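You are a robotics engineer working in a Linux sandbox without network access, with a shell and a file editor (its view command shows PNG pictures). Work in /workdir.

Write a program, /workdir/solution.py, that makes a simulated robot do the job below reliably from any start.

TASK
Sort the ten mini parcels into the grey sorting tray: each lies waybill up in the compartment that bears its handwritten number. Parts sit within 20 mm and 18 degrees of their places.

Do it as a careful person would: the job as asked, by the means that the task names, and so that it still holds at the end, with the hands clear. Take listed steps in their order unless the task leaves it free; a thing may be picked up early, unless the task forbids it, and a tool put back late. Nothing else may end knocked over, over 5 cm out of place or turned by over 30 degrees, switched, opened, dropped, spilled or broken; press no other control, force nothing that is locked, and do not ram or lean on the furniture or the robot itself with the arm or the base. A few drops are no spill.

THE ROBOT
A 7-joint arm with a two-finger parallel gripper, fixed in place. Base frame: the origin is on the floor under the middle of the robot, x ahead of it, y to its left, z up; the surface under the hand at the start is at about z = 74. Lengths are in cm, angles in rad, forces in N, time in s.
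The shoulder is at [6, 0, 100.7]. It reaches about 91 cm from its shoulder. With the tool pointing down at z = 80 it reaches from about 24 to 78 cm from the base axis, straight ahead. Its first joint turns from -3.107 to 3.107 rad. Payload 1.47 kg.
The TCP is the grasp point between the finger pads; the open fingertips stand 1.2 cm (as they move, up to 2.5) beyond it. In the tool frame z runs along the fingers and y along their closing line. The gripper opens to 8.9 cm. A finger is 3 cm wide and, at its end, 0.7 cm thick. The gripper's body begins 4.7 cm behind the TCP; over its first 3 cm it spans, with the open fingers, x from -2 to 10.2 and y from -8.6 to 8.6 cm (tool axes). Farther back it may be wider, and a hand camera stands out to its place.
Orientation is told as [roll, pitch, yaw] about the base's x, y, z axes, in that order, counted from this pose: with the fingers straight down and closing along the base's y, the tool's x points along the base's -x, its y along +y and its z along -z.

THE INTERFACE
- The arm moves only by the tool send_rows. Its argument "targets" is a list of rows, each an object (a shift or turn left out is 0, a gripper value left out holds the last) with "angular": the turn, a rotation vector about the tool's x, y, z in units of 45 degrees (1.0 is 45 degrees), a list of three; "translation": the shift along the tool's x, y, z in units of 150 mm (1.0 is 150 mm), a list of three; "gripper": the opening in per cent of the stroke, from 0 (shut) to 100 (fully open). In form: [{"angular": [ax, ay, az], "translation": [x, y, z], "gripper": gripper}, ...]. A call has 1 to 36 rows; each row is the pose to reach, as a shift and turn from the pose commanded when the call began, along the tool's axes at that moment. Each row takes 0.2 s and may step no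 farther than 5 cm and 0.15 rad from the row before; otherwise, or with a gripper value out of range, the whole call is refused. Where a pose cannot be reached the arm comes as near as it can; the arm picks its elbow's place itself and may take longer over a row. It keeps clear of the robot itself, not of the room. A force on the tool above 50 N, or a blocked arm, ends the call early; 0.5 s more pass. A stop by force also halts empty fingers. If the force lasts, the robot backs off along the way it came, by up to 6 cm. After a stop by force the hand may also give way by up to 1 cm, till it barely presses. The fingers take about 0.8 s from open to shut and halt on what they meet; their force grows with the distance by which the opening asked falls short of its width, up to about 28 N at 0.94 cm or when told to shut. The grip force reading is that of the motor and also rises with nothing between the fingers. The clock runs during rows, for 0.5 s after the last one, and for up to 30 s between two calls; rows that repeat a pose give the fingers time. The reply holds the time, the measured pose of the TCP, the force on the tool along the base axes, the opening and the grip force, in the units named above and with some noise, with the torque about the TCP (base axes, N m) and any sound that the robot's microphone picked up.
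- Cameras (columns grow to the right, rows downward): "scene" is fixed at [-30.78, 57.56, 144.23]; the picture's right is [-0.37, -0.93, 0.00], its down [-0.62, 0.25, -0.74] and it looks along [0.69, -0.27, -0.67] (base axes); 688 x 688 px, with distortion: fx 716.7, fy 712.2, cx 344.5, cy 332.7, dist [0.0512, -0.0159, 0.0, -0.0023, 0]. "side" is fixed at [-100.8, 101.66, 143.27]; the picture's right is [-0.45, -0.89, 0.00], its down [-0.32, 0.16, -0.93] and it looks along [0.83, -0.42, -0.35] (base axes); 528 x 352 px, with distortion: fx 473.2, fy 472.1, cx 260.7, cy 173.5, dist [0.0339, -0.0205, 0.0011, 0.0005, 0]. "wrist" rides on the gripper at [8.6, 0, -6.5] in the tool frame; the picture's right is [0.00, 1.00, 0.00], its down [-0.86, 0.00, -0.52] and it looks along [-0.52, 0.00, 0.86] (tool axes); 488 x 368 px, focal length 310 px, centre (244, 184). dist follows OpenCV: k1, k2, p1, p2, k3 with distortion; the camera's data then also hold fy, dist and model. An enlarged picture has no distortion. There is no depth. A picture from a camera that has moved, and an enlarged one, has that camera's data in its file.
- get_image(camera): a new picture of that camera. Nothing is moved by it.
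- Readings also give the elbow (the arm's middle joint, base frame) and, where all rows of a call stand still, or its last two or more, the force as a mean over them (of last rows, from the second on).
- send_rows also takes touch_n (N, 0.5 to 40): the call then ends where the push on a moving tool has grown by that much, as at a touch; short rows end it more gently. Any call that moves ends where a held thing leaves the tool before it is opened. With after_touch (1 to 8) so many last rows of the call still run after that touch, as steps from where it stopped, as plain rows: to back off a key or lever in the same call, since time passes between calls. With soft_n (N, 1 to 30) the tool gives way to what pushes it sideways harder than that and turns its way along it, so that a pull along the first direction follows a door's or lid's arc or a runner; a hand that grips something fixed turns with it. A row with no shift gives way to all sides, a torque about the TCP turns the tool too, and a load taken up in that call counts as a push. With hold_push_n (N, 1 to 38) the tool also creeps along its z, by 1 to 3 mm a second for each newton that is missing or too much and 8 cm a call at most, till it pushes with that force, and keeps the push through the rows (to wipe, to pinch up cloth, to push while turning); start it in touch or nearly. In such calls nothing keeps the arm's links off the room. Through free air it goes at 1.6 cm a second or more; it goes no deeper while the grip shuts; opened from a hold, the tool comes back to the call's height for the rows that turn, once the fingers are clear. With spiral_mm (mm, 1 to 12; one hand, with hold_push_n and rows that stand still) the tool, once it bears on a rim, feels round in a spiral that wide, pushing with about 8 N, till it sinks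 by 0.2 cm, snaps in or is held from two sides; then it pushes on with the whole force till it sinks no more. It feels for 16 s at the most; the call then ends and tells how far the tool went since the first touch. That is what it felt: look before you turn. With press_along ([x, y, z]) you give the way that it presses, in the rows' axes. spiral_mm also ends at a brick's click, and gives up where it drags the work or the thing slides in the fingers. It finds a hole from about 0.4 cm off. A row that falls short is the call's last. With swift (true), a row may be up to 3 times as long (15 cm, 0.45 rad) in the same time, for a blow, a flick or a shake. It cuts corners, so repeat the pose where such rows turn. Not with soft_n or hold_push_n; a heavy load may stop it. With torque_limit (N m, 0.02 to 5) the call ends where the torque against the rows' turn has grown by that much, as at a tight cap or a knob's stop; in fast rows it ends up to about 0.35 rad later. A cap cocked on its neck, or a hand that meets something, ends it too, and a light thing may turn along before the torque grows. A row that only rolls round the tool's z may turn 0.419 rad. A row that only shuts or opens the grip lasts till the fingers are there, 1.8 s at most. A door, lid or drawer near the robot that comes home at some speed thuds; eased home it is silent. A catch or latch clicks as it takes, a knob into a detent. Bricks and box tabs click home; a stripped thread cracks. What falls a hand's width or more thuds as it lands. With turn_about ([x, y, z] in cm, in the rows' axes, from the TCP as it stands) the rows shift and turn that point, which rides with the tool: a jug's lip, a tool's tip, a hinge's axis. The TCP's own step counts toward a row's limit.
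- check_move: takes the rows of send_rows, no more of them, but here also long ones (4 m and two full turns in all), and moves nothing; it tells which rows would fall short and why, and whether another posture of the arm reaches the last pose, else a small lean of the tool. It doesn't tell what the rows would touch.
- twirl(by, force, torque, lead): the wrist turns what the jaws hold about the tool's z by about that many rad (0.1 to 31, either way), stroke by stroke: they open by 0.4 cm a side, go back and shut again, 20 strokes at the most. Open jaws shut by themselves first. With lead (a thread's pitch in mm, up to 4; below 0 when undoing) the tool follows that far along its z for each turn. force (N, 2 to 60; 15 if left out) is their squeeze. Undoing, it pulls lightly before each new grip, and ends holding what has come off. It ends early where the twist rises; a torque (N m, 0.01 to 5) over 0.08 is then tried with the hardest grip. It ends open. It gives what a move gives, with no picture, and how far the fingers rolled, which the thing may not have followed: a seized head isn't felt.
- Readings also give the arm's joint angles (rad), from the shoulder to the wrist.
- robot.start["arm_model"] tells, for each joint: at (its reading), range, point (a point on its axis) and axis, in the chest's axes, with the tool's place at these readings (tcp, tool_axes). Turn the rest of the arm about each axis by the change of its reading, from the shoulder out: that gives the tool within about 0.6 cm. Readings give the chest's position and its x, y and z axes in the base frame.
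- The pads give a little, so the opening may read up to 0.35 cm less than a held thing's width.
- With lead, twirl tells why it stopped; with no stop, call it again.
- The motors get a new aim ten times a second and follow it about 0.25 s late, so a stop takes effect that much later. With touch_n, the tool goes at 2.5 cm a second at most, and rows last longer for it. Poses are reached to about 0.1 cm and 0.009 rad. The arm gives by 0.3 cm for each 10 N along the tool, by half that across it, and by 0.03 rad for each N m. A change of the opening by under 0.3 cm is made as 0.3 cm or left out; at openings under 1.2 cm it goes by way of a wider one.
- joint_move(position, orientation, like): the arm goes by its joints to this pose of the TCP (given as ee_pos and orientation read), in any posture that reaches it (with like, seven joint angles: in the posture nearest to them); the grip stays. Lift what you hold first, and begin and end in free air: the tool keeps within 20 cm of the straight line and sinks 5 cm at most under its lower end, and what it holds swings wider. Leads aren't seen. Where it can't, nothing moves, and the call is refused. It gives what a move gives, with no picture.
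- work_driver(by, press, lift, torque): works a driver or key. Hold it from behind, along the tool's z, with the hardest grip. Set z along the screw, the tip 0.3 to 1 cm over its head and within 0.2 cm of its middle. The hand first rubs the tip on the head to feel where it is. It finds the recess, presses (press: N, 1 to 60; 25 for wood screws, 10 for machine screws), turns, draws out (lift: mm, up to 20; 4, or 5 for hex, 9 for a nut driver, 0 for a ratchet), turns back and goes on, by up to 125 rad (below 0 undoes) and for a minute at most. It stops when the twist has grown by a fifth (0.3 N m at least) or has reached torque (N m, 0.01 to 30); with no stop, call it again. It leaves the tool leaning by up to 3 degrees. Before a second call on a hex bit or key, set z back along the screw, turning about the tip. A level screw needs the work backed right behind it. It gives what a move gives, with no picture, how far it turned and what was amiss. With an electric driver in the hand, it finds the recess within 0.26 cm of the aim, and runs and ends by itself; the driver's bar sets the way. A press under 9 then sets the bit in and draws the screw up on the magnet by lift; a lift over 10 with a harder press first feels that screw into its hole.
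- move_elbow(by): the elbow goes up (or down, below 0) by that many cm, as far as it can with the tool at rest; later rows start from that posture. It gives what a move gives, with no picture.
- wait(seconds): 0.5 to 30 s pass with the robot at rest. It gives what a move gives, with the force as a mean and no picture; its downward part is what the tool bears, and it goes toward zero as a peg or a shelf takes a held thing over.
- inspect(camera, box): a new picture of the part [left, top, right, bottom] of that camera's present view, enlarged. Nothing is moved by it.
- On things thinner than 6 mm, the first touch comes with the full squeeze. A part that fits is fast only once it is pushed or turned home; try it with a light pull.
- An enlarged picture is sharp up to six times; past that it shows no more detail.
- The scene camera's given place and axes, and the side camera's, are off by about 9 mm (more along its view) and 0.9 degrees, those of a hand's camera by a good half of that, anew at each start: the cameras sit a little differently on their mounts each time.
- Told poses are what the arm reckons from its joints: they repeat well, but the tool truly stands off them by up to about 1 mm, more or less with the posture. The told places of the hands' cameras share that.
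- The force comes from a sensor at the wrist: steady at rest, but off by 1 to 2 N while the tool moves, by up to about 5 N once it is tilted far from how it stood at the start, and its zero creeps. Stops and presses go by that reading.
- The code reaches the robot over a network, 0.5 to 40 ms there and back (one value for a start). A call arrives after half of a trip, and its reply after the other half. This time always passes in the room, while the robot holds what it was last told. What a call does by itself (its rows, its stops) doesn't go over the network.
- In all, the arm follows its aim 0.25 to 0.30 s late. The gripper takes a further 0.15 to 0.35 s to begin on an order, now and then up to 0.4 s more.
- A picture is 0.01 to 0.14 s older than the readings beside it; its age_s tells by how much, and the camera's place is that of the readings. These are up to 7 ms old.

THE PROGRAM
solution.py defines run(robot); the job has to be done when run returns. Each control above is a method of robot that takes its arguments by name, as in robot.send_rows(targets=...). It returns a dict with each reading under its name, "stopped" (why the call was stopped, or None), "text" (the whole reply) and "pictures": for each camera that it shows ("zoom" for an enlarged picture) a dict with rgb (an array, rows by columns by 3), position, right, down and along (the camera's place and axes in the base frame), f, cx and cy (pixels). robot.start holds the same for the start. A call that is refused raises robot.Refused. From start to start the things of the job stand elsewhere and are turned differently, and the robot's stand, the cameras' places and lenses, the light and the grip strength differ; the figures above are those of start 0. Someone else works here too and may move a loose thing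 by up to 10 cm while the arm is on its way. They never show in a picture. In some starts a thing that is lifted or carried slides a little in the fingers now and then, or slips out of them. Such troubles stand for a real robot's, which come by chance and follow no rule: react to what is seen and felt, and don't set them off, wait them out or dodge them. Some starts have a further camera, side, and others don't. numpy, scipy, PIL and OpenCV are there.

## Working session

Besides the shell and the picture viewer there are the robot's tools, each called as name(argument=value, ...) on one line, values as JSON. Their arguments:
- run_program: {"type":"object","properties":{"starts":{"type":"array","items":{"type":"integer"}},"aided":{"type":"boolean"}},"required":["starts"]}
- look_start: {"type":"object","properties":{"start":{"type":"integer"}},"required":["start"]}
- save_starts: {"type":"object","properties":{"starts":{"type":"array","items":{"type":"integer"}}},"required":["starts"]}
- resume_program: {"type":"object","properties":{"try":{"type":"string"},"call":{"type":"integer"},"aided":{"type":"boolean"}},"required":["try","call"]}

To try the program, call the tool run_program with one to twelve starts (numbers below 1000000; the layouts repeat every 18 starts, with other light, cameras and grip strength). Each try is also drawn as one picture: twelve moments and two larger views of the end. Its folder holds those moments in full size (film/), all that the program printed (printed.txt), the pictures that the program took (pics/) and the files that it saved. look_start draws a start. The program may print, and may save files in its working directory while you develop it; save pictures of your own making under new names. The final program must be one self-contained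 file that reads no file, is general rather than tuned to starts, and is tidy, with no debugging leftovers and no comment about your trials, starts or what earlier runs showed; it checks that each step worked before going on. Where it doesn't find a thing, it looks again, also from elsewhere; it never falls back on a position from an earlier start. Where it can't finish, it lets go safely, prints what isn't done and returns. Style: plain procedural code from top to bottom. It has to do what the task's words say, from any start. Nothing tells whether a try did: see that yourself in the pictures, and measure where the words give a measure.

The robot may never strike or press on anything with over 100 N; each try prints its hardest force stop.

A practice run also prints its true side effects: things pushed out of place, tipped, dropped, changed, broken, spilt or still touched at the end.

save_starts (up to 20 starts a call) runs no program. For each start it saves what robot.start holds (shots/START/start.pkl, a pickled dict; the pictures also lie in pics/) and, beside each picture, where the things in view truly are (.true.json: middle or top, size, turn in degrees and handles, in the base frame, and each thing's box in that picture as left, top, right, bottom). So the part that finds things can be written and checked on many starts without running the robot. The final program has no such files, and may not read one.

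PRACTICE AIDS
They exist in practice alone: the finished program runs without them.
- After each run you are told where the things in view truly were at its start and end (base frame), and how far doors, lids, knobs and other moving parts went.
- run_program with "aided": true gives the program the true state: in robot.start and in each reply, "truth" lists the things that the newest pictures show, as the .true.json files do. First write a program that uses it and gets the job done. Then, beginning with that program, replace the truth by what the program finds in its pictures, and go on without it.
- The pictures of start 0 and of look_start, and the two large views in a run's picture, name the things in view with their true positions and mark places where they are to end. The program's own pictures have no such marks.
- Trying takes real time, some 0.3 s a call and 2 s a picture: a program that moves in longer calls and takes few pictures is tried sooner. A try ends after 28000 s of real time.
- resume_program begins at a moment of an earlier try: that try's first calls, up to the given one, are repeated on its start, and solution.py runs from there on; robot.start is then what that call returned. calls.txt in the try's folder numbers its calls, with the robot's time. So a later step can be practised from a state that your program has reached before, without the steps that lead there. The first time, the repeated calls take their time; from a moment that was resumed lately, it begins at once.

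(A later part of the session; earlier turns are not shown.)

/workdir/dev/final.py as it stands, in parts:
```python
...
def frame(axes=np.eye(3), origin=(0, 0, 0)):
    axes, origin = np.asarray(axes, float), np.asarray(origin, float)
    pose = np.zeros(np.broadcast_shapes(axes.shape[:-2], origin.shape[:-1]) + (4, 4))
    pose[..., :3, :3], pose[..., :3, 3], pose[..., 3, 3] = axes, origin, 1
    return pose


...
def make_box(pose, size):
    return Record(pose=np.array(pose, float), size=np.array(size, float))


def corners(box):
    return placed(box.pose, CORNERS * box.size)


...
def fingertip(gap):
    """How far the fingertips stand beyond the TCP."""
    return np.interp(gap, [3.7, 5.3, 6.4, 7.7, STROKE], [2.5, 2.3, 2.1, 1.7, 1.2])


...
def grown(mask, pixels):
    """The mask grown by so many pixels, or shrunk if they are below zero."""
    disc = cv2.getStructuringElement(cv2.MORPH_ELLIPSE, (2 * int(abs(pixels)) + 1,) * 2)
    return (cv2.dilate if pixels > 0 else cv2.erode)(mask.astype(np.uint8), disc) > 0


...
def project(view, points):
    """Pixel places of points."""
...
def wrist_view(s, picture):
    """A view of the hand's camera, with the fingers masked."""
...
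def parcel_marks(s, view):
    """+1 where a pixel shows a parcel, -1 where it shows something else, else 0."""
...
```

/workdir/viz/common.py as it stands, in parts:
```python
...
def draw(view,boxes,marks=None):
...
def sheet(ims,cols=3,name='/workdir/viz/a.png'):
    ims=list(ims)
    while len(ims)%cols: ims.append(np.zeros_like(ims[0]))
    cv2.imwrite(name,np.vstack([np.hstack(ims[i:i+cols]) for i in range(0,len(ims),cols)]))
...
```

```bash
cd /workdir && sed -n 150,420p runs/008_start14/log.txt | grep -v "extra send_rows {'stopped" | cut -c1-200; sed -n 178,184p runs/008_start14/calls.txt | cut -c1-300
```

```text
[  404 c304]   lowered True dz -0.37 dxy [0.02 0.07] touch [ 0.75  0.63 -0.2   1.77  0.18  0.59 -0.28]
[  407 c308]   refit 1 views good 112 share 0.98 moved 0.18 0.03 [10.75  5.69  3.11]
[  407 c308] placed True #52 tb(13.5,10.9) z1.98 up[ 0.02 -0.01  1.  ] size[10.75  5.69  3.11] sorted True [-0.13  0.01  1.68]
[  407 c308] STUDY #? tb(45.3,1.7) z1.58 up[-0.  0.  1.] size[9.44 5.26 3.16] n 10
[  413 c317]   refit 3 views good 183 share 0.97 moved 0.10 0.01 [9.38 5.39 3.25]
[  413 c318] study -> #76 tb(45.2,1.6) z1.63 up[-0.  0.  1.] size[9.38 5.39 3.25] misfit [0.06 0.19]
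[  414 c318]   plan 0.7s grasps 41 goals 330 tray True -> grasp [177.  -0.  10.] 1.3 open 7.6 cost 0.3 goal [ 6.62 -1.36  3.13] up [-0. -0.  1.] hand [-138.    0.   10.] level 2.7
[  418 c323]   refit 1 views good 104 share 1.00 moved 0.14 0.00 [9.38 5.39 3.25]
[  425 c328]   hold shift [-0.2  0.   0.2] turn [ 1.  -1.4  0.2] gap 5.24 fit 81 0.96
[  425 c328]   plan 0.1s grasps 1 goals 330 tray True -> grasp [177.   0.  10.] 1.3 open 7.6 cost 0.3 goal [ 6.62 -1.36  3.13] up [-0. -0.  1.] hand [-138.    1.   11.] level 2.7
[  431 c330]   hold shift [-0.03 -0.01  0.06] turn [ 0.  -0.7 -0. ] gap 5.24 fit 73 0.95
[  436 c333]   lowered True dz 0.09 dxy [0.03 0.01] touch [ 0.41  0.26  0.24  2.4  -0.19  0.29  0.07]
[  439 c337]   refit 1 views good 104 share 1.00 moved 0.20 0.02 [9.38 5.39 3.25]
[  439 c337] placed True #76 tb(6.7,-1.3) z2.10 up[-0.02 -0.    1.  ] size[9.38 5.39 3.25] sorted True [-0.02  0.09  1.8 ]
[  439 c337] STUDY #? tb(32.5,11.9) z2.37 up[-0.  1. -0.] size[9.96 4.73 4.05] n 10
[  447 c346]   refit 3 views good 174 share 0.83 moved 0.17 0.00 [9.92 4.98 3.94]
[  447 c346] study -> #? tb(32.6,11.7) z2.49 up[-0. -1.  0.] size[9.92 4.98 3.94] misfit None
[  448 c346]   plan 0.1s grasps 38 goals 864 tray False -> grasp [-125.   -0.   50.] 3.4 open 6.1 cost 0.0 goal [29.44 -2.45  6.16] up [-1.  0.  0.] hand [-109.   -0.  -40.] level 3.0
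[  451 c349]   refit 1 views good 65 share 0.93 moved 0.20 0.00 [9.92 4.98 3.94]
[  456 c354]   hold shift [0.04 0.   0.47] turn [ 1.3 -7.9  0.2] gap 3.87 fit 27 0.73
[  456 c354]   plan 0.2s grasps 1 goals 864 tray False -> grasp [-125.    0.   50.] 3.4 open 6.1 cost 0.0 goal [29.44 -2.45  6.16] up [-1.  0.  0.] hand [-138.    1.  -32.] level 3.0
[  462 c356]   hold shift [-0.03 -0.01  0.27] turn [ 0.5 -3.7  0.1] gap 3.87 fit 28 0.74
[  467 c359]   lowered True dz -0.02 dxy [-0.   -0.01] touch [ 0.38  0.9  -0.05  1.11 -0.16  1.58 -0.36]
[  469 c362]   extra send_rows {'out of reach, approached as far as the arm can': 'row 2 (row 2: the arm is stretched; short by 1.9 cm and 0.0 rad)'}
[  469 c362]   follow stopped None {} off 1.93 0.00 [ 0.39  1.21 -0.08  0.37 -0.14  2.   -0.42]
[  469 c363]   refit 1 views good 55 share 0.79 moved 1.44 0.03 [9.92 4.98 3.94]
[  469 c363] placed True #? tb(29.6,-1.0) z4.96 up[-1.  0. -0.] size[9.92 4.98 3.94] sorted False 
[  469 c363] STUDY #? tb(29.6,-1.0) z4.96 up[-1.  0. -0.] size[9.92 4.98 3.94] n 10
[  476 c372]   refit 3 views good 173 share 0.85 moved 0.15 0.01 [9.98 4.99 3.78]
[  476 c372] study -> #? tb(29.6,-0.9) z4.99 up[-1.  0. -0.] size[9.98 4.99 3.78] misfit None
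[  478 c372]   plan 0.1s grasps 82 goals 386 tray False -> grasp [132.   0.  50.] 3.4 open 7.2 cost -0.1 goal [29.44 -2.45  3.09] up [ 0. -0.  1.] hand [101.  -0. -40.] level 3.0
[  482 c377]   refit 1 views good 66 share 0.97 moved 0.18 0.01 [9.98 4.99 3.78]
[  488 c382]   hold shift [-0.35  0.    0.23] turn [-0.7 -3.9  0.1] gap 4.75 fit 17 1.00
[  488 c382]   plan 0.2s grasps 1 goals 386 tray False -> grasp [132.  -0.  50.] 3.4 open 7.2 cost -0.1 goal [29.44 -2.45  3.09] up [ 0. -0.  1.] hand [131.  -1. -36.] level 3.0
[  494 c384]   hold shift [-0.08  0.    0.03] turn [-0.2 -0.3  0.1] gap 4.75 fit 16 1.00
[  497 c387]   lowered True dz 0.61 dxy [0.04 0.01] touch [0.02 0.85 0.02 1.4  0.48 1.34 0.67]
[  499 c389]   extra send_rows {'the wrist leant on something, up to 19 N': '', 'stops so far': 1, 'stopped in row 5': 'the arm was blocked; the commanded pose is now the measured one'}
[  499 c389]   follow stopped stopped in row 5: the arm was blocked; the commanded pose is now the measured one {'step': 1.0} off 0.88 0.01 [-0.01  0.85  0.02  1.31  0.47  1.43  0.69]
[  499 c390]   extra send_rows {'the wrist leant on something, up to 36 N': '', 'stops so far': 2, 'stopped in row 2': 'the arm was blocked; the commanded pose is now the measured one'}
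[  499 c390]   follow stopped stopped in row 2: the arm was blocked; the commanded pose is now the measured one {} off 4.95 0.01 [-0.01  0.85  0.02  1.31  0.47  1.44  0.69]
[  500 c391]   refit 1 views good 43 share 0.69 moved 0.17 0.03 [9.98 4.99 3.78]
[  500 c391] placed True #? tb(29.6,-2.5) z1.89 up[-0.  0.  1.] size[9.98 4.99 3.78] sorted False 
[  500 c391] STUDY #? tb(29.6,-2.5) z1.89 up[-0.  0.  1.] size[9.98 4.99 3.78] n 10
[  501 c392]   extra send_rows {'stops so far': 2}
[  502 c393]   extra joint_move {'stops so far': 2}
[  503 c395]   extra joint_move {'stops so far': 2}
[  505 c397]   extra joint_move {'stops so far': 2}
[  506 c398]   refit 3 views good 178 share 0.87 moved 0.65 0.01 [9.99 4.72 3.96]
[  506 c399] study -> #35 tb(30.3,-2.4) z1.98 up[0. 0. 1.] size[9.99 4.72 3.96] misfit [0.15 0.21]
[  507 c399]   plan 0.1s grasps 56 goals 330 tray True -> grasp [132.   0.   0.] 1.8 open 6.9 cost -1.1 goal [ 6.31 10.53  3.48] up [-0. -0.  1.] hand [42. -0.  0.] level 6.0
[  508 c400]   extra send_rows {'stops so far': 2}
[  509 c401]   extra joint_move {'stops so far': 2}
[  509 c402]   refit 1 views good 108 share 0.93 moved 0.10 0.01 [9.99 4.72 3.96]
[  510 c403]   extra send_rows {'stops so far': 2}
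[  511 c404]   extra send_rows {'stops so far': 2}
[  512 c405]   extra send_rows {'stops so far': 2}
[  513 c406]   extra send_rows {'stops so far': 2}
[  514 c407]   hold shift [-0.27  0.04  0.13] turn [ 0.8 -1.4 -0.1] gap 4.84 fit 45 0.80
[  514 c407]   plan 0.1s grasps 1 goals 330 tray True -> grasp [132.   0.   0.] 1.8 open 6.9 cost -1.1 goal [ 6.31 10.53  3.48] up [-0. -0.  1.] hand [42.  1.  1.] level 6.0
[  518 c408]   extra send_rows {'stops so far': 2}
[  519 c409]   hold shift [ 0.05  0.02 -0.03] turn [-0.3  0.4  0.5] gap 4.84 fit 30 0.58
[  520 c410]   extra send_rows {'stops so far': 2}
[  522 c411]   extra send_rows {'stops so far': 2}
[  525 c412]   extra send_rows {'stops so far': 2, 'stopped in row 8': "the force on the tool changed by as much as was asked; the commanded pose now lies on the row's line, as far along as the tool g
[  525 c412]   lowered True dz 0.00 dxy [-0.02  0.02] touch [ 0.82  0.74 -0.18  1.5   0.17  0.93  2.98]
[  526 c413]   extra send_rows {'stops so far': 2}
[  527 c414]   extra send_rows {'stops so far': 2}
[  527 c415]   extra send_rows {'stops so far': 2}
[  528 c416]   refit 1 views good 104 share 0.90 moved 0.06 0.05 [9.99 4.72 3.96]
[  528 c416] placed True #35 tb(6.3,10.5) z2.34 up[ 0.01 -0.04  1.  ] size[9.99 4.72 3.96] sorted True [0.01 0.   2.04]
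[  528 c416] STUDY #? tb(-34.7,-7.8) z2.49 up[-0.  1. -0.] size[8.94 4.98 3.58] n 10
[  528 c417]   extra send_rows {'stops so far': 2}
[  529 c418]   extra joint_move {'stops so far': 2}
[  531 c420]   extra joint_move {'stops so far': 2}
[  533 c422]   extra joint_move {'stops so far': 2}
[  534 c423]   refit 3 views good 180 share 0.94 moved 0.09 0.00 [8.91 4.96 3.48]
[  534 c423]   refit 3 views good 133 share 0.94 moved 0.09 0.02 [9.95 5.53 3.81]
[  534 c423] study -> #? tb(-34.6,-7.8) z2.48 up[-0.  1. -0.] size[8.91 4.96 3.48] misfit None
[  535 c423]   plan 0.2s grasps 54 goals 856 tray False -> grasp [-138.   -0.   50.] 3.4 open 5.7 cost -0.1 goal [-37.06  -5.95   5.66] up [-1.  0.  0.] hand [-169.    0.  -40.] level 3.0
[  536 c424]   extra send_rows {'stops so far': 2}
[  539 c425]   extra joint_move {'stops so far': 2}
[  539 c426]   refit 1 views good 64 share 1.00 moved 0.16 0.00 [8.91 4.96 3.48]
[  540 c427]   extra send_rows {'stops so far': 2}
[  541 c428]   extra send_rows {'stops so far': 2}
[  542 c429]   extra send_rows {'stops so far': 2}
[  543 c430]   extra send_rows {'stops so far': 2}
[  544 c431]   hold shift [0.12 0.03 0.07] turn [ 0.3 -4.   0.5] gap 3.52 fit 22 0.73
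[  544 c431]   plan 0.2s grasps 1 goals 856 tray False -> grasp [-138.    0.   50.] 3.4 open 5.7 cost -0.1 goal [-37.06  -5.95   5.66] up [-1.  0.  0.] hand [-169.   -0.  -36.] level 3.0
[  549 c432]   extra send_rows {'stops so far': 2}
[  550 c433]   hold shift [-0.09  0.01  0.17] turn [ 0.8 -3.2  0.1] gap 3.52 fit 21 0.64
[  550 c434]   extra send_rows {'stops so far': 2}
[  552 c435]   extra send_rows {'stops so far': 2}
[  553 c436]   extra send_rows {'stops so far': 2, 'stopped in row 6': "the force on the tool changed by as much as was asked; the commanded pose now lies on the row's line, as far along as the tool g
[  553 c436]   lowered True dz 0.29 dxy [0.   0.07] touch [1.13 0.99 0.21 1.04 0.32 1.43 0.98]
[  555 c437]   extra send_rows {'stops so far': 2}
[  555 c438]   extra send_rows {'stops so far': 2}
[  556 c439]   extra send_rows {'stops so far': 2}
[  556 c440]   refit 1 views good 63 share 0.98 moved 0.52 0.00 [8.91 4.96 3.48]
[  556 c440] placed True #? tb(-36.7,-5.6) z4.46 up[-1. -0. -0.] size[8.91 4.96 3.48] sorted False 
[  556 c440] STUDY #? tb(-36.7,-5.6) z4.46 up[-1. -0. -0.] size[8.91 4.96 3.48] n 10
[  557 c441]   extra send_rows {'stops so far': 2}
[  558 c442]   extra joint_move {'stops so far': 2}
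[  560 c444]   extra joint_move {'stops so far': 2}
[  562 c446]   extra joint_move {'stops so far': 2}
[  562 c447]   refit 3 views good 184 share 0.96 moved 0.21 0.01 [9.   4.81 3.44]
[  562 c447] study -> #? tb(-36.7,-5.4) z4.50 up[-1. -0.  0.] size[9.   4.81 3.44] misfit None
[  564 c447]   plan 0.4s grasps 112 goals 388 tray False -> grasp [-80.  -0.  60.] 2.4 open 7.0 cost 0.6 goal [-37.06  -5.95   2.92] up [ 0. -0.  1.] hand [-169.   -0.  -30.] level 12.5
[  566 c448]   extra send_rows {'stops so far': 2}
[  567 c449]   extra joint_move {'stops so far': 2}
[  568 c450]   refit 1 views good 64 share 1.00 moved 0.29 0.02 [9.   4.81 3.44]
[  568 c451]   extra send_rows {'stops so far': 2}
[  569 c452]   extra send_rows {'stops so far': 2}
[  570 c453]   extra send_rows {'stops so far': 2}
[  572 c454]   extra send_rows {'stops so far': 2}
[  572 c455]   hold shift [0.12 0.04 0.27] turn [ 0.3 -0.   0.4] gap 4.73 fit 40 0.91
[  573 c455]   plan 0.4s grasps 1 goals 388 tray False -> grasp [-80.   0.  60.] 2.4 open 7.0 cost 0.6 goal [-37.06  -5.95   2.92] up [ 0. -0.  1.] hand [-169.    0.  -30.] level 12.5
[  578 c456]   extra send_rows {'out of reach, approached as far as the arm can': 'row 20 (row 20: joint 6 at its end (1 is at the shoulder); short by 2.1 cm and 0.122 rad)', 'stops so far': 2}
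[  578 c456]   follow stopped None {'step': 2.0} off 9.95 0.58 [ 1.21  1.15  0.63  0.48  2.66 -1.66 -2.25]
[  578 c457]   hold shift [0.19 0.   0.32] turn [ 0.4  6.2 -0.1] gap 4.73 fit 48 0.96
[  585 c457]   plan 6.9s grasps 1 goals 388 tray False -> None
[  585 c457] placed False #? tb(-27.6,-9.0) z15.58 up[-0.5  -0.01  0.87] size[9.   4.81 3.44] sorted False 
[  585 c457] TROUBLE a parcel could not be put where it was meant to go
[  594 c457]   plan 8.7s grasps 1 goals 388 tray False -> None
[  594 c457] placed False #? tb(-27.6,-9.0) z15.58 up[-0.5  -0.01  0.87] size[9.   4.81 3.44] sorted False 
[  612 c458]   extra send_rows {'stops so far': 2}
[  617 c459]   extra send_rows {'stops so far': 2, 'stopped in row 21': "the force on the tool changed by as much as was asked; the commanded pose now lies on the row's line, as far along as the tool 
[  617 c459]   follow stopped stopped in row 21: the force on the tool changed by as much as was asked; the commanded pose now lies on the row's line, as far along as the tool got {'step': 0.3, 'touch
[  618 c460]   extra send_rows {'stops so far': 2}
[  619 c461]   extra send_rows {'stops so far': 2}
[  620 c462]   extra send_rows {'stops so far': 2}
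[  620 c462] STUDY #? tb(-27.6,-9.0) z3.04 up[-0.5  -0.01  0.87] size[9.   4.81 3.44] n 10
[  621 c463]   extra send_rows {'stops so far': 2}
[  622 c464]   extra joint_move {'stops so far': 2}
[  625 c466]   extra joint_move {'stops so far': 2}
[  626 c468]   extra joint_move {'stops so far': 2}
[  628 c470]   extra joint_move {'stops so far': 2}
[  629 c471]   refit 4 views good 237 share 0.94 moved 1.37 0.48 [9.02 4.9  3.36]
[  629 c472] study -> #85 tb(-27.6,-8.5) z1.81 up[-0.04  0.01  1.  ] size[9.02 4.9  3.36] misfit [0.11 0.19]
[  630 c472]   plan 0.1s grasps 55 goals 330 tray True -> grasp [-145.    0.    0.] 1.3 open 7.1 cost -1.0 goal [13.82 -1.17  3.18] up [0. 0. 1.] hand [-138.    0.   -2.] level 6.0
[  632 c473]   extra send_rows {'stops so far': 2}
[  635 c474]   extra joint_move {'stops so far': 2}
[  636 c475]   refit 1 views good 101 share 0.94 moved 0.20 0.04 [9.02 4.9  3.36]
[  636 c476]   extra send_rows {'stops so far': 2}
[  638 c477]   extra send_rows {'stops so far': 2}
[  639 c478]   extra send_rows {'stops so far': 2}
[  640 c479]   extra send_rows {'stops so far': 2}
[  640 c480]   hold shift [-0.29  0.04  0.41] turn [ 2.6 -1.   0.5] gap 4.73 fit 59 0.75
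[  641 c480]   plan 0.2s grasps 1 goals 330 tray True -> grasp [-145.    0.   -0.] 1.3 open 7.1 cost -1.0 goal [13.82 -1.17  3.18] up [0. 0. 1.] hand [-137.    3.   -1.] level 6.0
[  647 c481]   extra send_rows {'stops so far': 2}
[  647 c482]   hold shift [-0.01  0.02 -0.13] turn [ 0.6 -1.5 -0.3] gap 4.73 fit 51 0.71
[  648 c483]   extra send_rows {'stops so far': 2}
[  651 c484]   extra send_rows {'stops so far': 2}
[  653 c485]   extra send_rows {'stops so far': 2, 'stopped in row 8': "the force on the tool changed by as much as was asked; the commanded pose now lies on the row's line, as far along as the tool g
[  653 c485]   lowered True dz 0.10 dxy [-0.02 -0.01] touch [ 0.82  0.43 -0.28  2.05  0.1   0.67 -0.26]
[  654 c486]   extra send_rows {'stops so far': 2}
[  655 c487]   extra send_rows {'stops so far': 2}
[  656 c488]   extra send_rows {'stops so far': 2}
[  656 c489]   refit 1 views good 97 share 0.90 moved 0.21 0.02 [9.02 4.9  3.36]
[  656 c489] placed True #85 tb(14.0,-1.1) z2.12 up[0.02 0.   1.  ] size[9.02 4.9  3.36] sorted True [-0.07  0.14  1.82]
[  656 c489] STUDY #? tb(-24.2,1.9) z1.91 up[0. 0. 1.] size[9.95 5.53 3.81] n 10
[  657 c490]   extra send_rows {'stops so far': 2}
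[  658 c491]   extra joint_move {'stops so far': 2}
[  660 c493]   extra joint_move {'stops so far': 2}
[  661 c495]   extra joint_move {'stops so far': 2}
[  662 c496]   refit 3 views good 169 share 0.80 moved 0.14 0.03 [10.18  5.41  3.78]
[  662 c497] study -> #58 tb(-24.2,2.0) z1.89 up[-0.  0.  1.] size[10.18  5.41  3.78] misfit [0.12 0.24]
[  663 c497]   plan 0.1s grasps 60 goals 330 tray True -> grasp [-149.   -0.    0.] 1.8 open 7.6 cost -1.1 goal [-15.19  -1.94   3.39] up [-0. -0.  1.] hand [-138.    0.   -0.] level 2.7
[  664 c498]   extra send_rows {'stops so far': 2}
[  665 c499]   extra joint_move {'stops so far': 2}
[  665 c500]   refit 1 views good 106 share 0.87 moved 0.02 0.01 [10.18  5.41  3.78]
[  666 c501]   extra send_rows {'stops so far': 2}
[  667 c502]   extra send_rows {'stops so far': 2}
[  668 c503]   extra send_rows {'stops so far': 2}
[  669 c504]   extra send_rows {'stops so far': 2}
[  670 c505]   hold shift [-0.07  0.05  0.37] turn [0.3 0.9 0.1] gap 5.43 fit 53 0.72
[  670 c505]   plan 0.1s grasps 1 goals 330 tray True -> grasp [-149.    0.   -0.] 1.8 open 7.6 cost -1.1 goal [-15.19  -1.94   3.39] up [-0. -0.  1.] hand [-138.    0.   -1.] level 2.7
[  672 c506]   extra send_rows {'stops so far': 2}
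[  672 c507]   hold shift [-0.02  0.01  0.02] turn [-1.1 -0.2 -0. ] gap 5.43 fit 56 0.67
[  673 c508]   extra send_rows {'stops so far': 2}
[  675 c509]   extra send_rows {'stops so far': 2}
[  677 c510]   extra send_rows {'stops so far': 2, 'stopped in row 9': "the force on the tool changed by as much as was asked; the commanded pose now lies on the row's line, as far along as the tool g
[  677 c510]   lowered True dz -0.04 dxy [-0.02  0.03] touch [ 1.02  0.48  0.06  1.95 -0.01  0.72  0.34]
[  678 c511]   extra send_rows {'stops so far': 2}
[  679 c512]   extra send_rows {'stops so far': 2}
[  680 c513]   extra send_rows {'stops so far': 2}
[  680 c514]   refit 1 views good 107 share 0.88 moved 0.12 0.03 [10.18  5.41  3.78]
[  680 c514] placed True #58 tb(-15.2,-1.8) z2.25 up[ 0.02 -0.02  1.  ] size[10.18  5.41  3.78] sorted True [-0.1  -0.25  1.95]
[  681 c515]   extra send_rows {'stops so far': 2}
[  682 c516]   extra joint_move {'stops so far': 2}
[  684 c518]   extra joint_move {'stops so far': 2}
[  685 c520]   extra joint_move {'stops so far': 2}
[  686 c521]   refit 3 views good 33 share 0.33 moved 0.16 0.12 [9.12 4.51 2.94]
[  686 c521]   refit 3 views good 161 share 0.81 moved 0.13 0.03 [10.75  5.69  3.11]
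[  686 c521]   refit 3 views good 182 share 0.81 moved 0.24 0.05 [8.93 5.5  4.73]
[  686 c521]   refit 3 views good 244 share 0.81 moved 0.26 0.03 [9.69 5.22 4.46]
[  686 c521]   refit 3 views good 155 share 0.90 moved 0.20 0.02 [9.89 5.42 3.64]
[  686 c521]   refit 3 views good 244 share 0.92 moved 0.23 0.02 [10.38  5.1   4.33]
[  686 c521]   refit 3 views good 184 share 0.91 moved 0.23 0.05 [8.72 5.1  4.13]
[  686 c521]   refit 3 views good 191 share 0.85 moved 0.20 0.03 [9.99 4.72 3.96]
[  686 c521]   refit 3 views good 91 share 0.89 moved 0.22 0.04 [9.02 4.9  3.36]
[  686 c521]   refit 3 views good 170 share 0.91 moved 0.15 0.02 [10.18  5.41  3.78]
[  686 c521]   refit 3 views good 33 share 0.33 moved 0.36 0.09 [9.12 4.51 2.94]
[  686 c521] INSPECT False
[  686 c521]     #52 tb(13.6,11.0) z1.96 up[-0.   -0.01  1.  ] size[10.75  5.69  3.11] [-0.25  0.07  1.66]
[  686 c521]     #63 tb(-7.9,-1.4) z2.67 up[0.01 0.02 1.  ] size[8.93 5.5  4.73] [-0.33 -0.16  2.37]
[  686 c521]     #27 tb(-0.7,10.4) z2.53 up[ 0.04 -0.02  1.  ] size[9.69 5.22 4.46] [-0.08  0.21  2.23]
[  686 c521]     #16 tb(-15.3,10.0) z2.18 up[0.   0.04 1.  ] size[9.89 5.42 3.64] [-0.09 -0.04  1.88]
[  686 c521]     #21 tb(-8.1,10.3) z2.44 up[-0.   -0.04  1.  ] size[10.38  5.1   4.33] [-0.17 -0.02  2.14]
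[  686 c521]     #70 tb(-0.7,-1.0) z2.43 up[ 0.05 -0.03  1.  ] size[8.72 5.1  4.13] [-0.56 -0.09  2.13]
[  686 c521]     #35 tb(6.4,10.7) z2.31 up[ 0.02 -0.06  1.  ] size[9.99 4.72 3.96] [-0.14  0.12  2.01]
[  686 c521]     #85 tb(14.0,-1.0) z2.32 up[0.07 0.01 1.  ] size[9.02 4.9  3.36] [-0.17  0.14  2.02]
[  686 c521]     #58 tb(-15.3,-1.7) z2.24 up[ 0.   -0.04  1.  ] size[10.18  5.41  3.78] [-0.22 -0.32  1.94]
[  686 c521]     #? tb(7.4,0.0) z8.46 up[-0.88  0.32  0.34] size[9.12 4.51 2.94] 
[  686 c521] STUDY #? tb(7.4,0.0) z8.46 up[-0.88  0.32  0.34] size[9.12 4.51 2.94] n 10
[  687 c522]   extra send_rows {'stops so far': 2}
[  688 c523]   extra joint_move {'stops so far': 2}
[  689 c525]   extra joint_move {'stops so far': 2}
[  691 c527]   extra joint_move {'stops so far': 2}
[  693 c529]   extra joint_move {'stops so far': 2}
[  693 c530]   refit 4 views good 73 share 0.30 moved 1.01 0.23 [9.39 4.53 2.68]
[  694 c530]   refit 4 views good 194 share 0.71 moved 0.09 0.06 [9.12 5.33 3.94]
[  694 c530] TROUBLE a parcel is no longer where it was
[  694 c530] STUDY #? tb(6.5,-1.4) z1.98 up[-0.05  0.02  1.  ] size[9.12 5.33 3.94] n 10
[  694 c531]   extra send_rows {'stops so far': 2}
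[  696 c532]   extra joint_move {'stops so far': 2}
[  697 c534]   extra joint_move {'stops so far': 2}
[  700 c536]   extra joint_move {'stops so far': 2}
[  702 c538]   extra joint_move {'stops so far': 2}
[  702 c539]   refit 4 views good 196 share 0.77 moved 0.12 0.04 [9.2  5.32 3.89]
[  703 c540] study -> #76 tb(6.6,-1.3) z2.07 up[-0.04 -0.02  1.  ] size[9.2  5.32 3.89] misfit [0.06 0.18]
[  703 c541]   extra send_rows {'stops so far': 2}
[  704 c542]   extra joint_move {'stops so far': 2}
[  706 c544]   extra joint_move {'stops so far': 2}
[  708 c546]   extra joint_move {'stops so far': 2}
[  708 c547]   refit 3 views good 134 share 0.84 moved 0.50 0.04 [9.29 5.28 4.84]
[  708 c547]   refit 3 views good 112 share 0.73 moved 0.12 0.09 [8.58 5.17 4.96]
[  708 c547]   refit 3 views good 140 share 0.85 moved 0.18 0.01 [10.75  5.69  3.11]
[  708 c547]   refit 3 views good 196 share 0.80 moved 0.10 0.01 [8.93 5.5  4.73]
[  708 c547]   refit 3 views good 143 share 0.86 moved 0.16 0.01 [9.89 5.42 3.64]
[  708 c547]   refit 3 views good 234 share 0.94 moved 0.06 0.02 [10.38  5.1   4.33]
[  708 c547]   refit 3 views good 173 share 0.82 moved 0.10 0.01 [9.99 4.72 3.96]
[  708 c547]   refit 3 views good 112 share 0.84 moved 0.14 0.05 [9.02 4.9  3.36]
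[  708 c547]   refit 3 views good 143 share 0.91 moved 0.13 0.01 [10.18  5.41  3.78]
[  708 c547]   refit 3 views good 175 share 0.83 moved 0.06 0.04 [9.2  5.32 3.89]
[  709 c547]   refit 3 views good 134 share 0.84 moved 0.02 0.01 [9.29 5.28 4.84]
[  709 c547]   refit 3 views good 113 share 0.72 moved 0.01 0.00 [8.58 5.17 4.96]
[  709 c547] INSPECT False
[  709 c547]     #52 tb(13.4,10.9) z2.10 up[-0.01 -0.01  1.  ] size[10.75  5.69  3.11] [-0.22 -0.05  1.8 ]
[  709 c547]     #63 tb(-8.0,-1.4) z2.60 up[0.02 0.02 1.  ] size[8.93 5.5  4.73] [-0.33 -0.23  2.3 ]
[  709 c547]     #16 tb(-15.5,10.0) z2.09 up[0.   0.05 1.  ] size[9.89 5.42 3.64] [-0.05 -0.17  1.79]
[  709 c547]     #21 tb(-8.2,10.3) z2.42 up[-0.01 -0.02  1.  ] size[10.38  5.1   4.33] [-0.15 -0.07  2.12]
[  709 c547]     #35 tb(6.3,10.7) z2.34 up[ 0.03 -0.06  1.  ] size[9.99 4.72 3.96] [-0.13  0.03  2.04]
[  709 c547]     #85 tb(13.8,-1.0) z2.26 up[0.02 0.   1.  ] size[9.02 4.9  3.36] [-0.22  0.03  1.96]
[  709 c547]     #58 tb(-15.4,-1.8) z2.22 up[ 0.01 -0.03  1.  ] size[10.18  5.41  3.78] [-0.15 -0.43  1.92]
[  709 c547]     #76 tb(6.6,-1.3) z2.05 up[-0.01 -0.04  1.  ] size[9.2  5.32 3.89] [-0.1  -0.04  1.75]
[  709 c547]     #? tb(-0.7,10.2) z3.03 up[-0.05  0.02 -1.  ] size[9.29 5.28 4.84] 
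[  709 c547]     #? tb(-0.9,-1.0) z2.54 up[-0.03 -0.09 -1.  ] size[8.58 5.17 4.96] 
[  709 c547] STUDY #? tb(-0.9,-1.0) z2.54 up[-0.03 -0.09 -1.  ] size[8.58 5.17 4.96] n 10
[  709 c548]   extra send_rows {'stops so far': 2}
[  711 c549]   extra joint_move {'stops so far': 2}
[  713 c551]   extra joint_move {'stops so far': 2}
[  715 c553]   extra joint_move {'stops so far': 2}
[  717 c555]   extra joint_move {'stops so far': 2}
[  718 c556]   refit 4 views good 189 share 0.79 moved 0.18 0.04 [8.55 5.17 4.27]
[  718 c556]   refit 4 views good 122 share 0.71 moved 0.21 0.05 [9.74 4.39 4.4 ]
[  719 c557] study -> #70 tb(-0.8,-0.9) z2.69 up[0.   0.06 1.  ] size[8.55 5.17 4.27] misfit [0.06 0.15]
[  719 c557] STUDY #? tb(-0.7,10.2) z3.03 up[-0.05  0.02 -1.  ] size[9.29 5.28 4.84] n 10
[  720 c558]   extra send_rows {'stops so far': 2}
178 229.7 s send_rows
179 231.1 s send_rows
180 232.4 s send_rows
181 233.8 s send_rows
182 234.9 s send_rows
183 237.2 s joint_move
184 237.2 s get_image
```

```bash
cd /workdir && ls runs/008_start14/pics | sed -n '1,12p;300,312p'; du -sh runs/008_start14; df -h /workdir | tail -1; nproc; sed -n 514,522p runs/008_start14/calls.txt; python3 - <<'EOF'
import pickle
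exec(open('/workdir/viz/common.py').read())
P=pickle.load(open('runs/008_start14/pics.pkl','rb'))
print(len(P),[m['call'] for p,m in P][:40]); print(P[20][0].keys())
print(P[20][1]['state']['arm'].low,P[20][1]['state']['arm'].high)
EOF
```

```text
000_scene.json
000_scene.png
000_side.json
000_side.png
000_wrist.json
000_wrist.png
004_wrist.json
004_wrist.png
010_wrist.json
010_wrist.png
014_wrist.json
014_wrist.png
251_wrist.png
256_wrist.json
256_wrist.png
258_wrist.json
258_wrist.png
266_wrist.json
266_wrist.png
269_wrist.json
269_wrist.png
271_wrist.json
271_wrist.png
273_wrist.json
273_wrist.png
107M	runs/008_start14
/dev/vda        252G  1.7G   80G   3% /
2
514 729.8 s get_image
515 731.1 s send_rows
516 733.2 s joint_move
517 733.2 s get_image
518 736.0 s joint_move
519 736.0 s get_image
520 737.9 s joint_move
521 737.9 s get_image
522 739.1 s send_rows
417 [36, 36, 36, 36, 36, 36, 36, 36, 36, 36, 36, 42, 42, 45, 47, 49, 50, 53, 58, 60, 67, 70, 72, 74, 77, 82, 84, 91, 94, 96, 98, 101, 106, 108, 115, 118, 120, 122, 123, 126]
dict_keys(['position', 'right', 'down', 'along', 'f', 'cx', 'cy', 'age_s'])
[-3.05 -2.02 -3.05 -0.05 -3.05 -1.66 -3.05] [3.05 2.06 3.05 3.16 3.05 3.11 3.05]
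```

```bash
cd /workdir && cat runs/008_start14/pics/251_wrist.json; ls runs/008_start14/pics | grep zoom | head -3; cat >> viz/common.py <<'EOF'

import glob
class Run:
    def __init__(r,d):
        r.d=glob.glob(f'/workdir/runs/{d}*')[0]; r.P=pickle.load(open(r.d+'/pics.pkl','rb'))
        fs=[f for f in glob.glob(r.d+'/pics/*.png') if ('wrist' in f or 'zoom' in f) and not os.path.basename(f).startswith('000')]
        r.files=sorted(fs,key=lambda f:int(os.path.basename(f).split('_')[0]))
        if len(r.files)!=len(r.P): print('count mismatch',len(r.files),len(r.P))
    def idx(r,lo,hi=None): return [i for i,(p,m) in enumerate(r.P) if lo<=m['call']<=(hi or lo)]
    def state(r,i):
        import copy
        s=Record(**copy.deepcopy(r.P[i][1]['state'])); return s
    def pic(r,i): return dict(r.P[i][0],rgb=cv2.imread(r.files[i])[...,::-1].copy())
    def view(r,i,s=None):
        s0=r.state(i)
        if s is not None: s0.correction,s0.mount,s0.cast=s.correction,s.mount,s.cast
        return wrist_view(s0,r.pic(i))
EOF
cat > viz/show.py <<'EOF'
exec(open('/workdir/viz/common.py').read())
R=Run(sys.argv[1]); ims=[]
for a in sys.argv[2:]:
    lo,hi=map(int,a.split('-')) if '-' in a else (int(a),int(a))
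    for i in R.idx(lo,hi):
        s=R.state(i); v=R.view(i)
        if s.tray is None: ims.append(v.rgb[...,::-1].copy()); continue
        im=draw(v,s.parcels+[s.tray],parcel_marks(s,v)); cv2.putText(im,str(R.P[i][1]['call']),(5,20),0,0.7,(255,255,255),2)
        if os.environ.get('RAW'): ims.append(v.rgb[...,::-1].copy())
        ims.append(im)
sheet(ims,4 if os.environ.get('RAW') else 3)
EOF
RAW=1 python3 viz/show.py 008 517-521 547
```

```text
{"position": [53.42, -0.66, 94.15], "right": [0.8132, -0.582, -0.0027], "down": [-0.5516, -0.7692, -0.3226], "along": [0.1857, 0.2639, -0.9465], "f": 310.0, "cx": 244.0, "cy": 184.0, "age_s": 0.026}058_zoom.json
058_zoom.png
1110_zoom.json
```

View /workdir/viz/a.png

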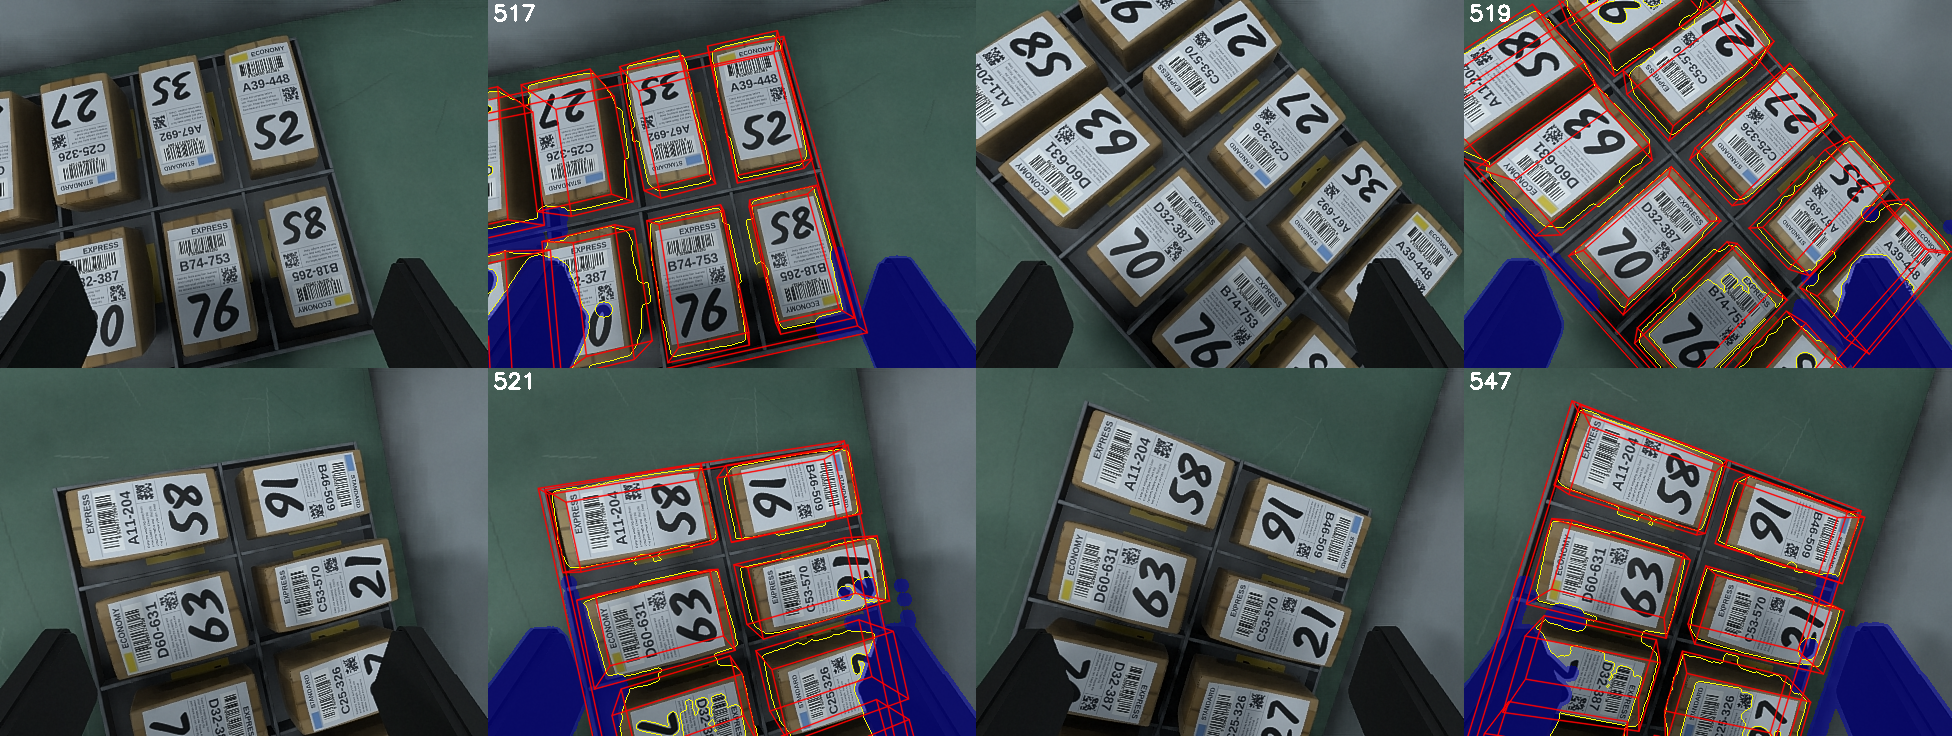

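```bash
cd /workdir && cat > viz/t6.py <<'EOF'
exec(open('/workdir/viz/common.py').read())
R=Run('008'); ims=[]
for c in (45,53,58,60,67,82,84,106,108,354,356,382):
    i=R.idx(c)[0]; s=R.state(i); v=R.view(i)
    bs=[make_box(v.tool@frame(origin=[0,side*(s.gap/2+0.65),fingertip(s.gap)-2.6]),[3,1.3,5.2]) for side in(-1,1)]
    im=draw(v,bs); e=v.hidden&~grown(v.hidden,-1); im[e]=(255,0,0)
    if s.held: 
        p=s.held[0]; b=make_box(v.tool@s.held[1].hold,p.size); pp=project(v,corners(b))
        for q in pp: cv2.circle(im,tuple(q.astype(int)),3,(0,255,0),-1)
    cv2.putText(im,f'{c} gap {s.gap}',(5,20),0,0.7,(255,255,255),2); ims.append(im)
sheet(ims,4)
EOF
python3 viz/t6.py
```

```text
(no output)
```

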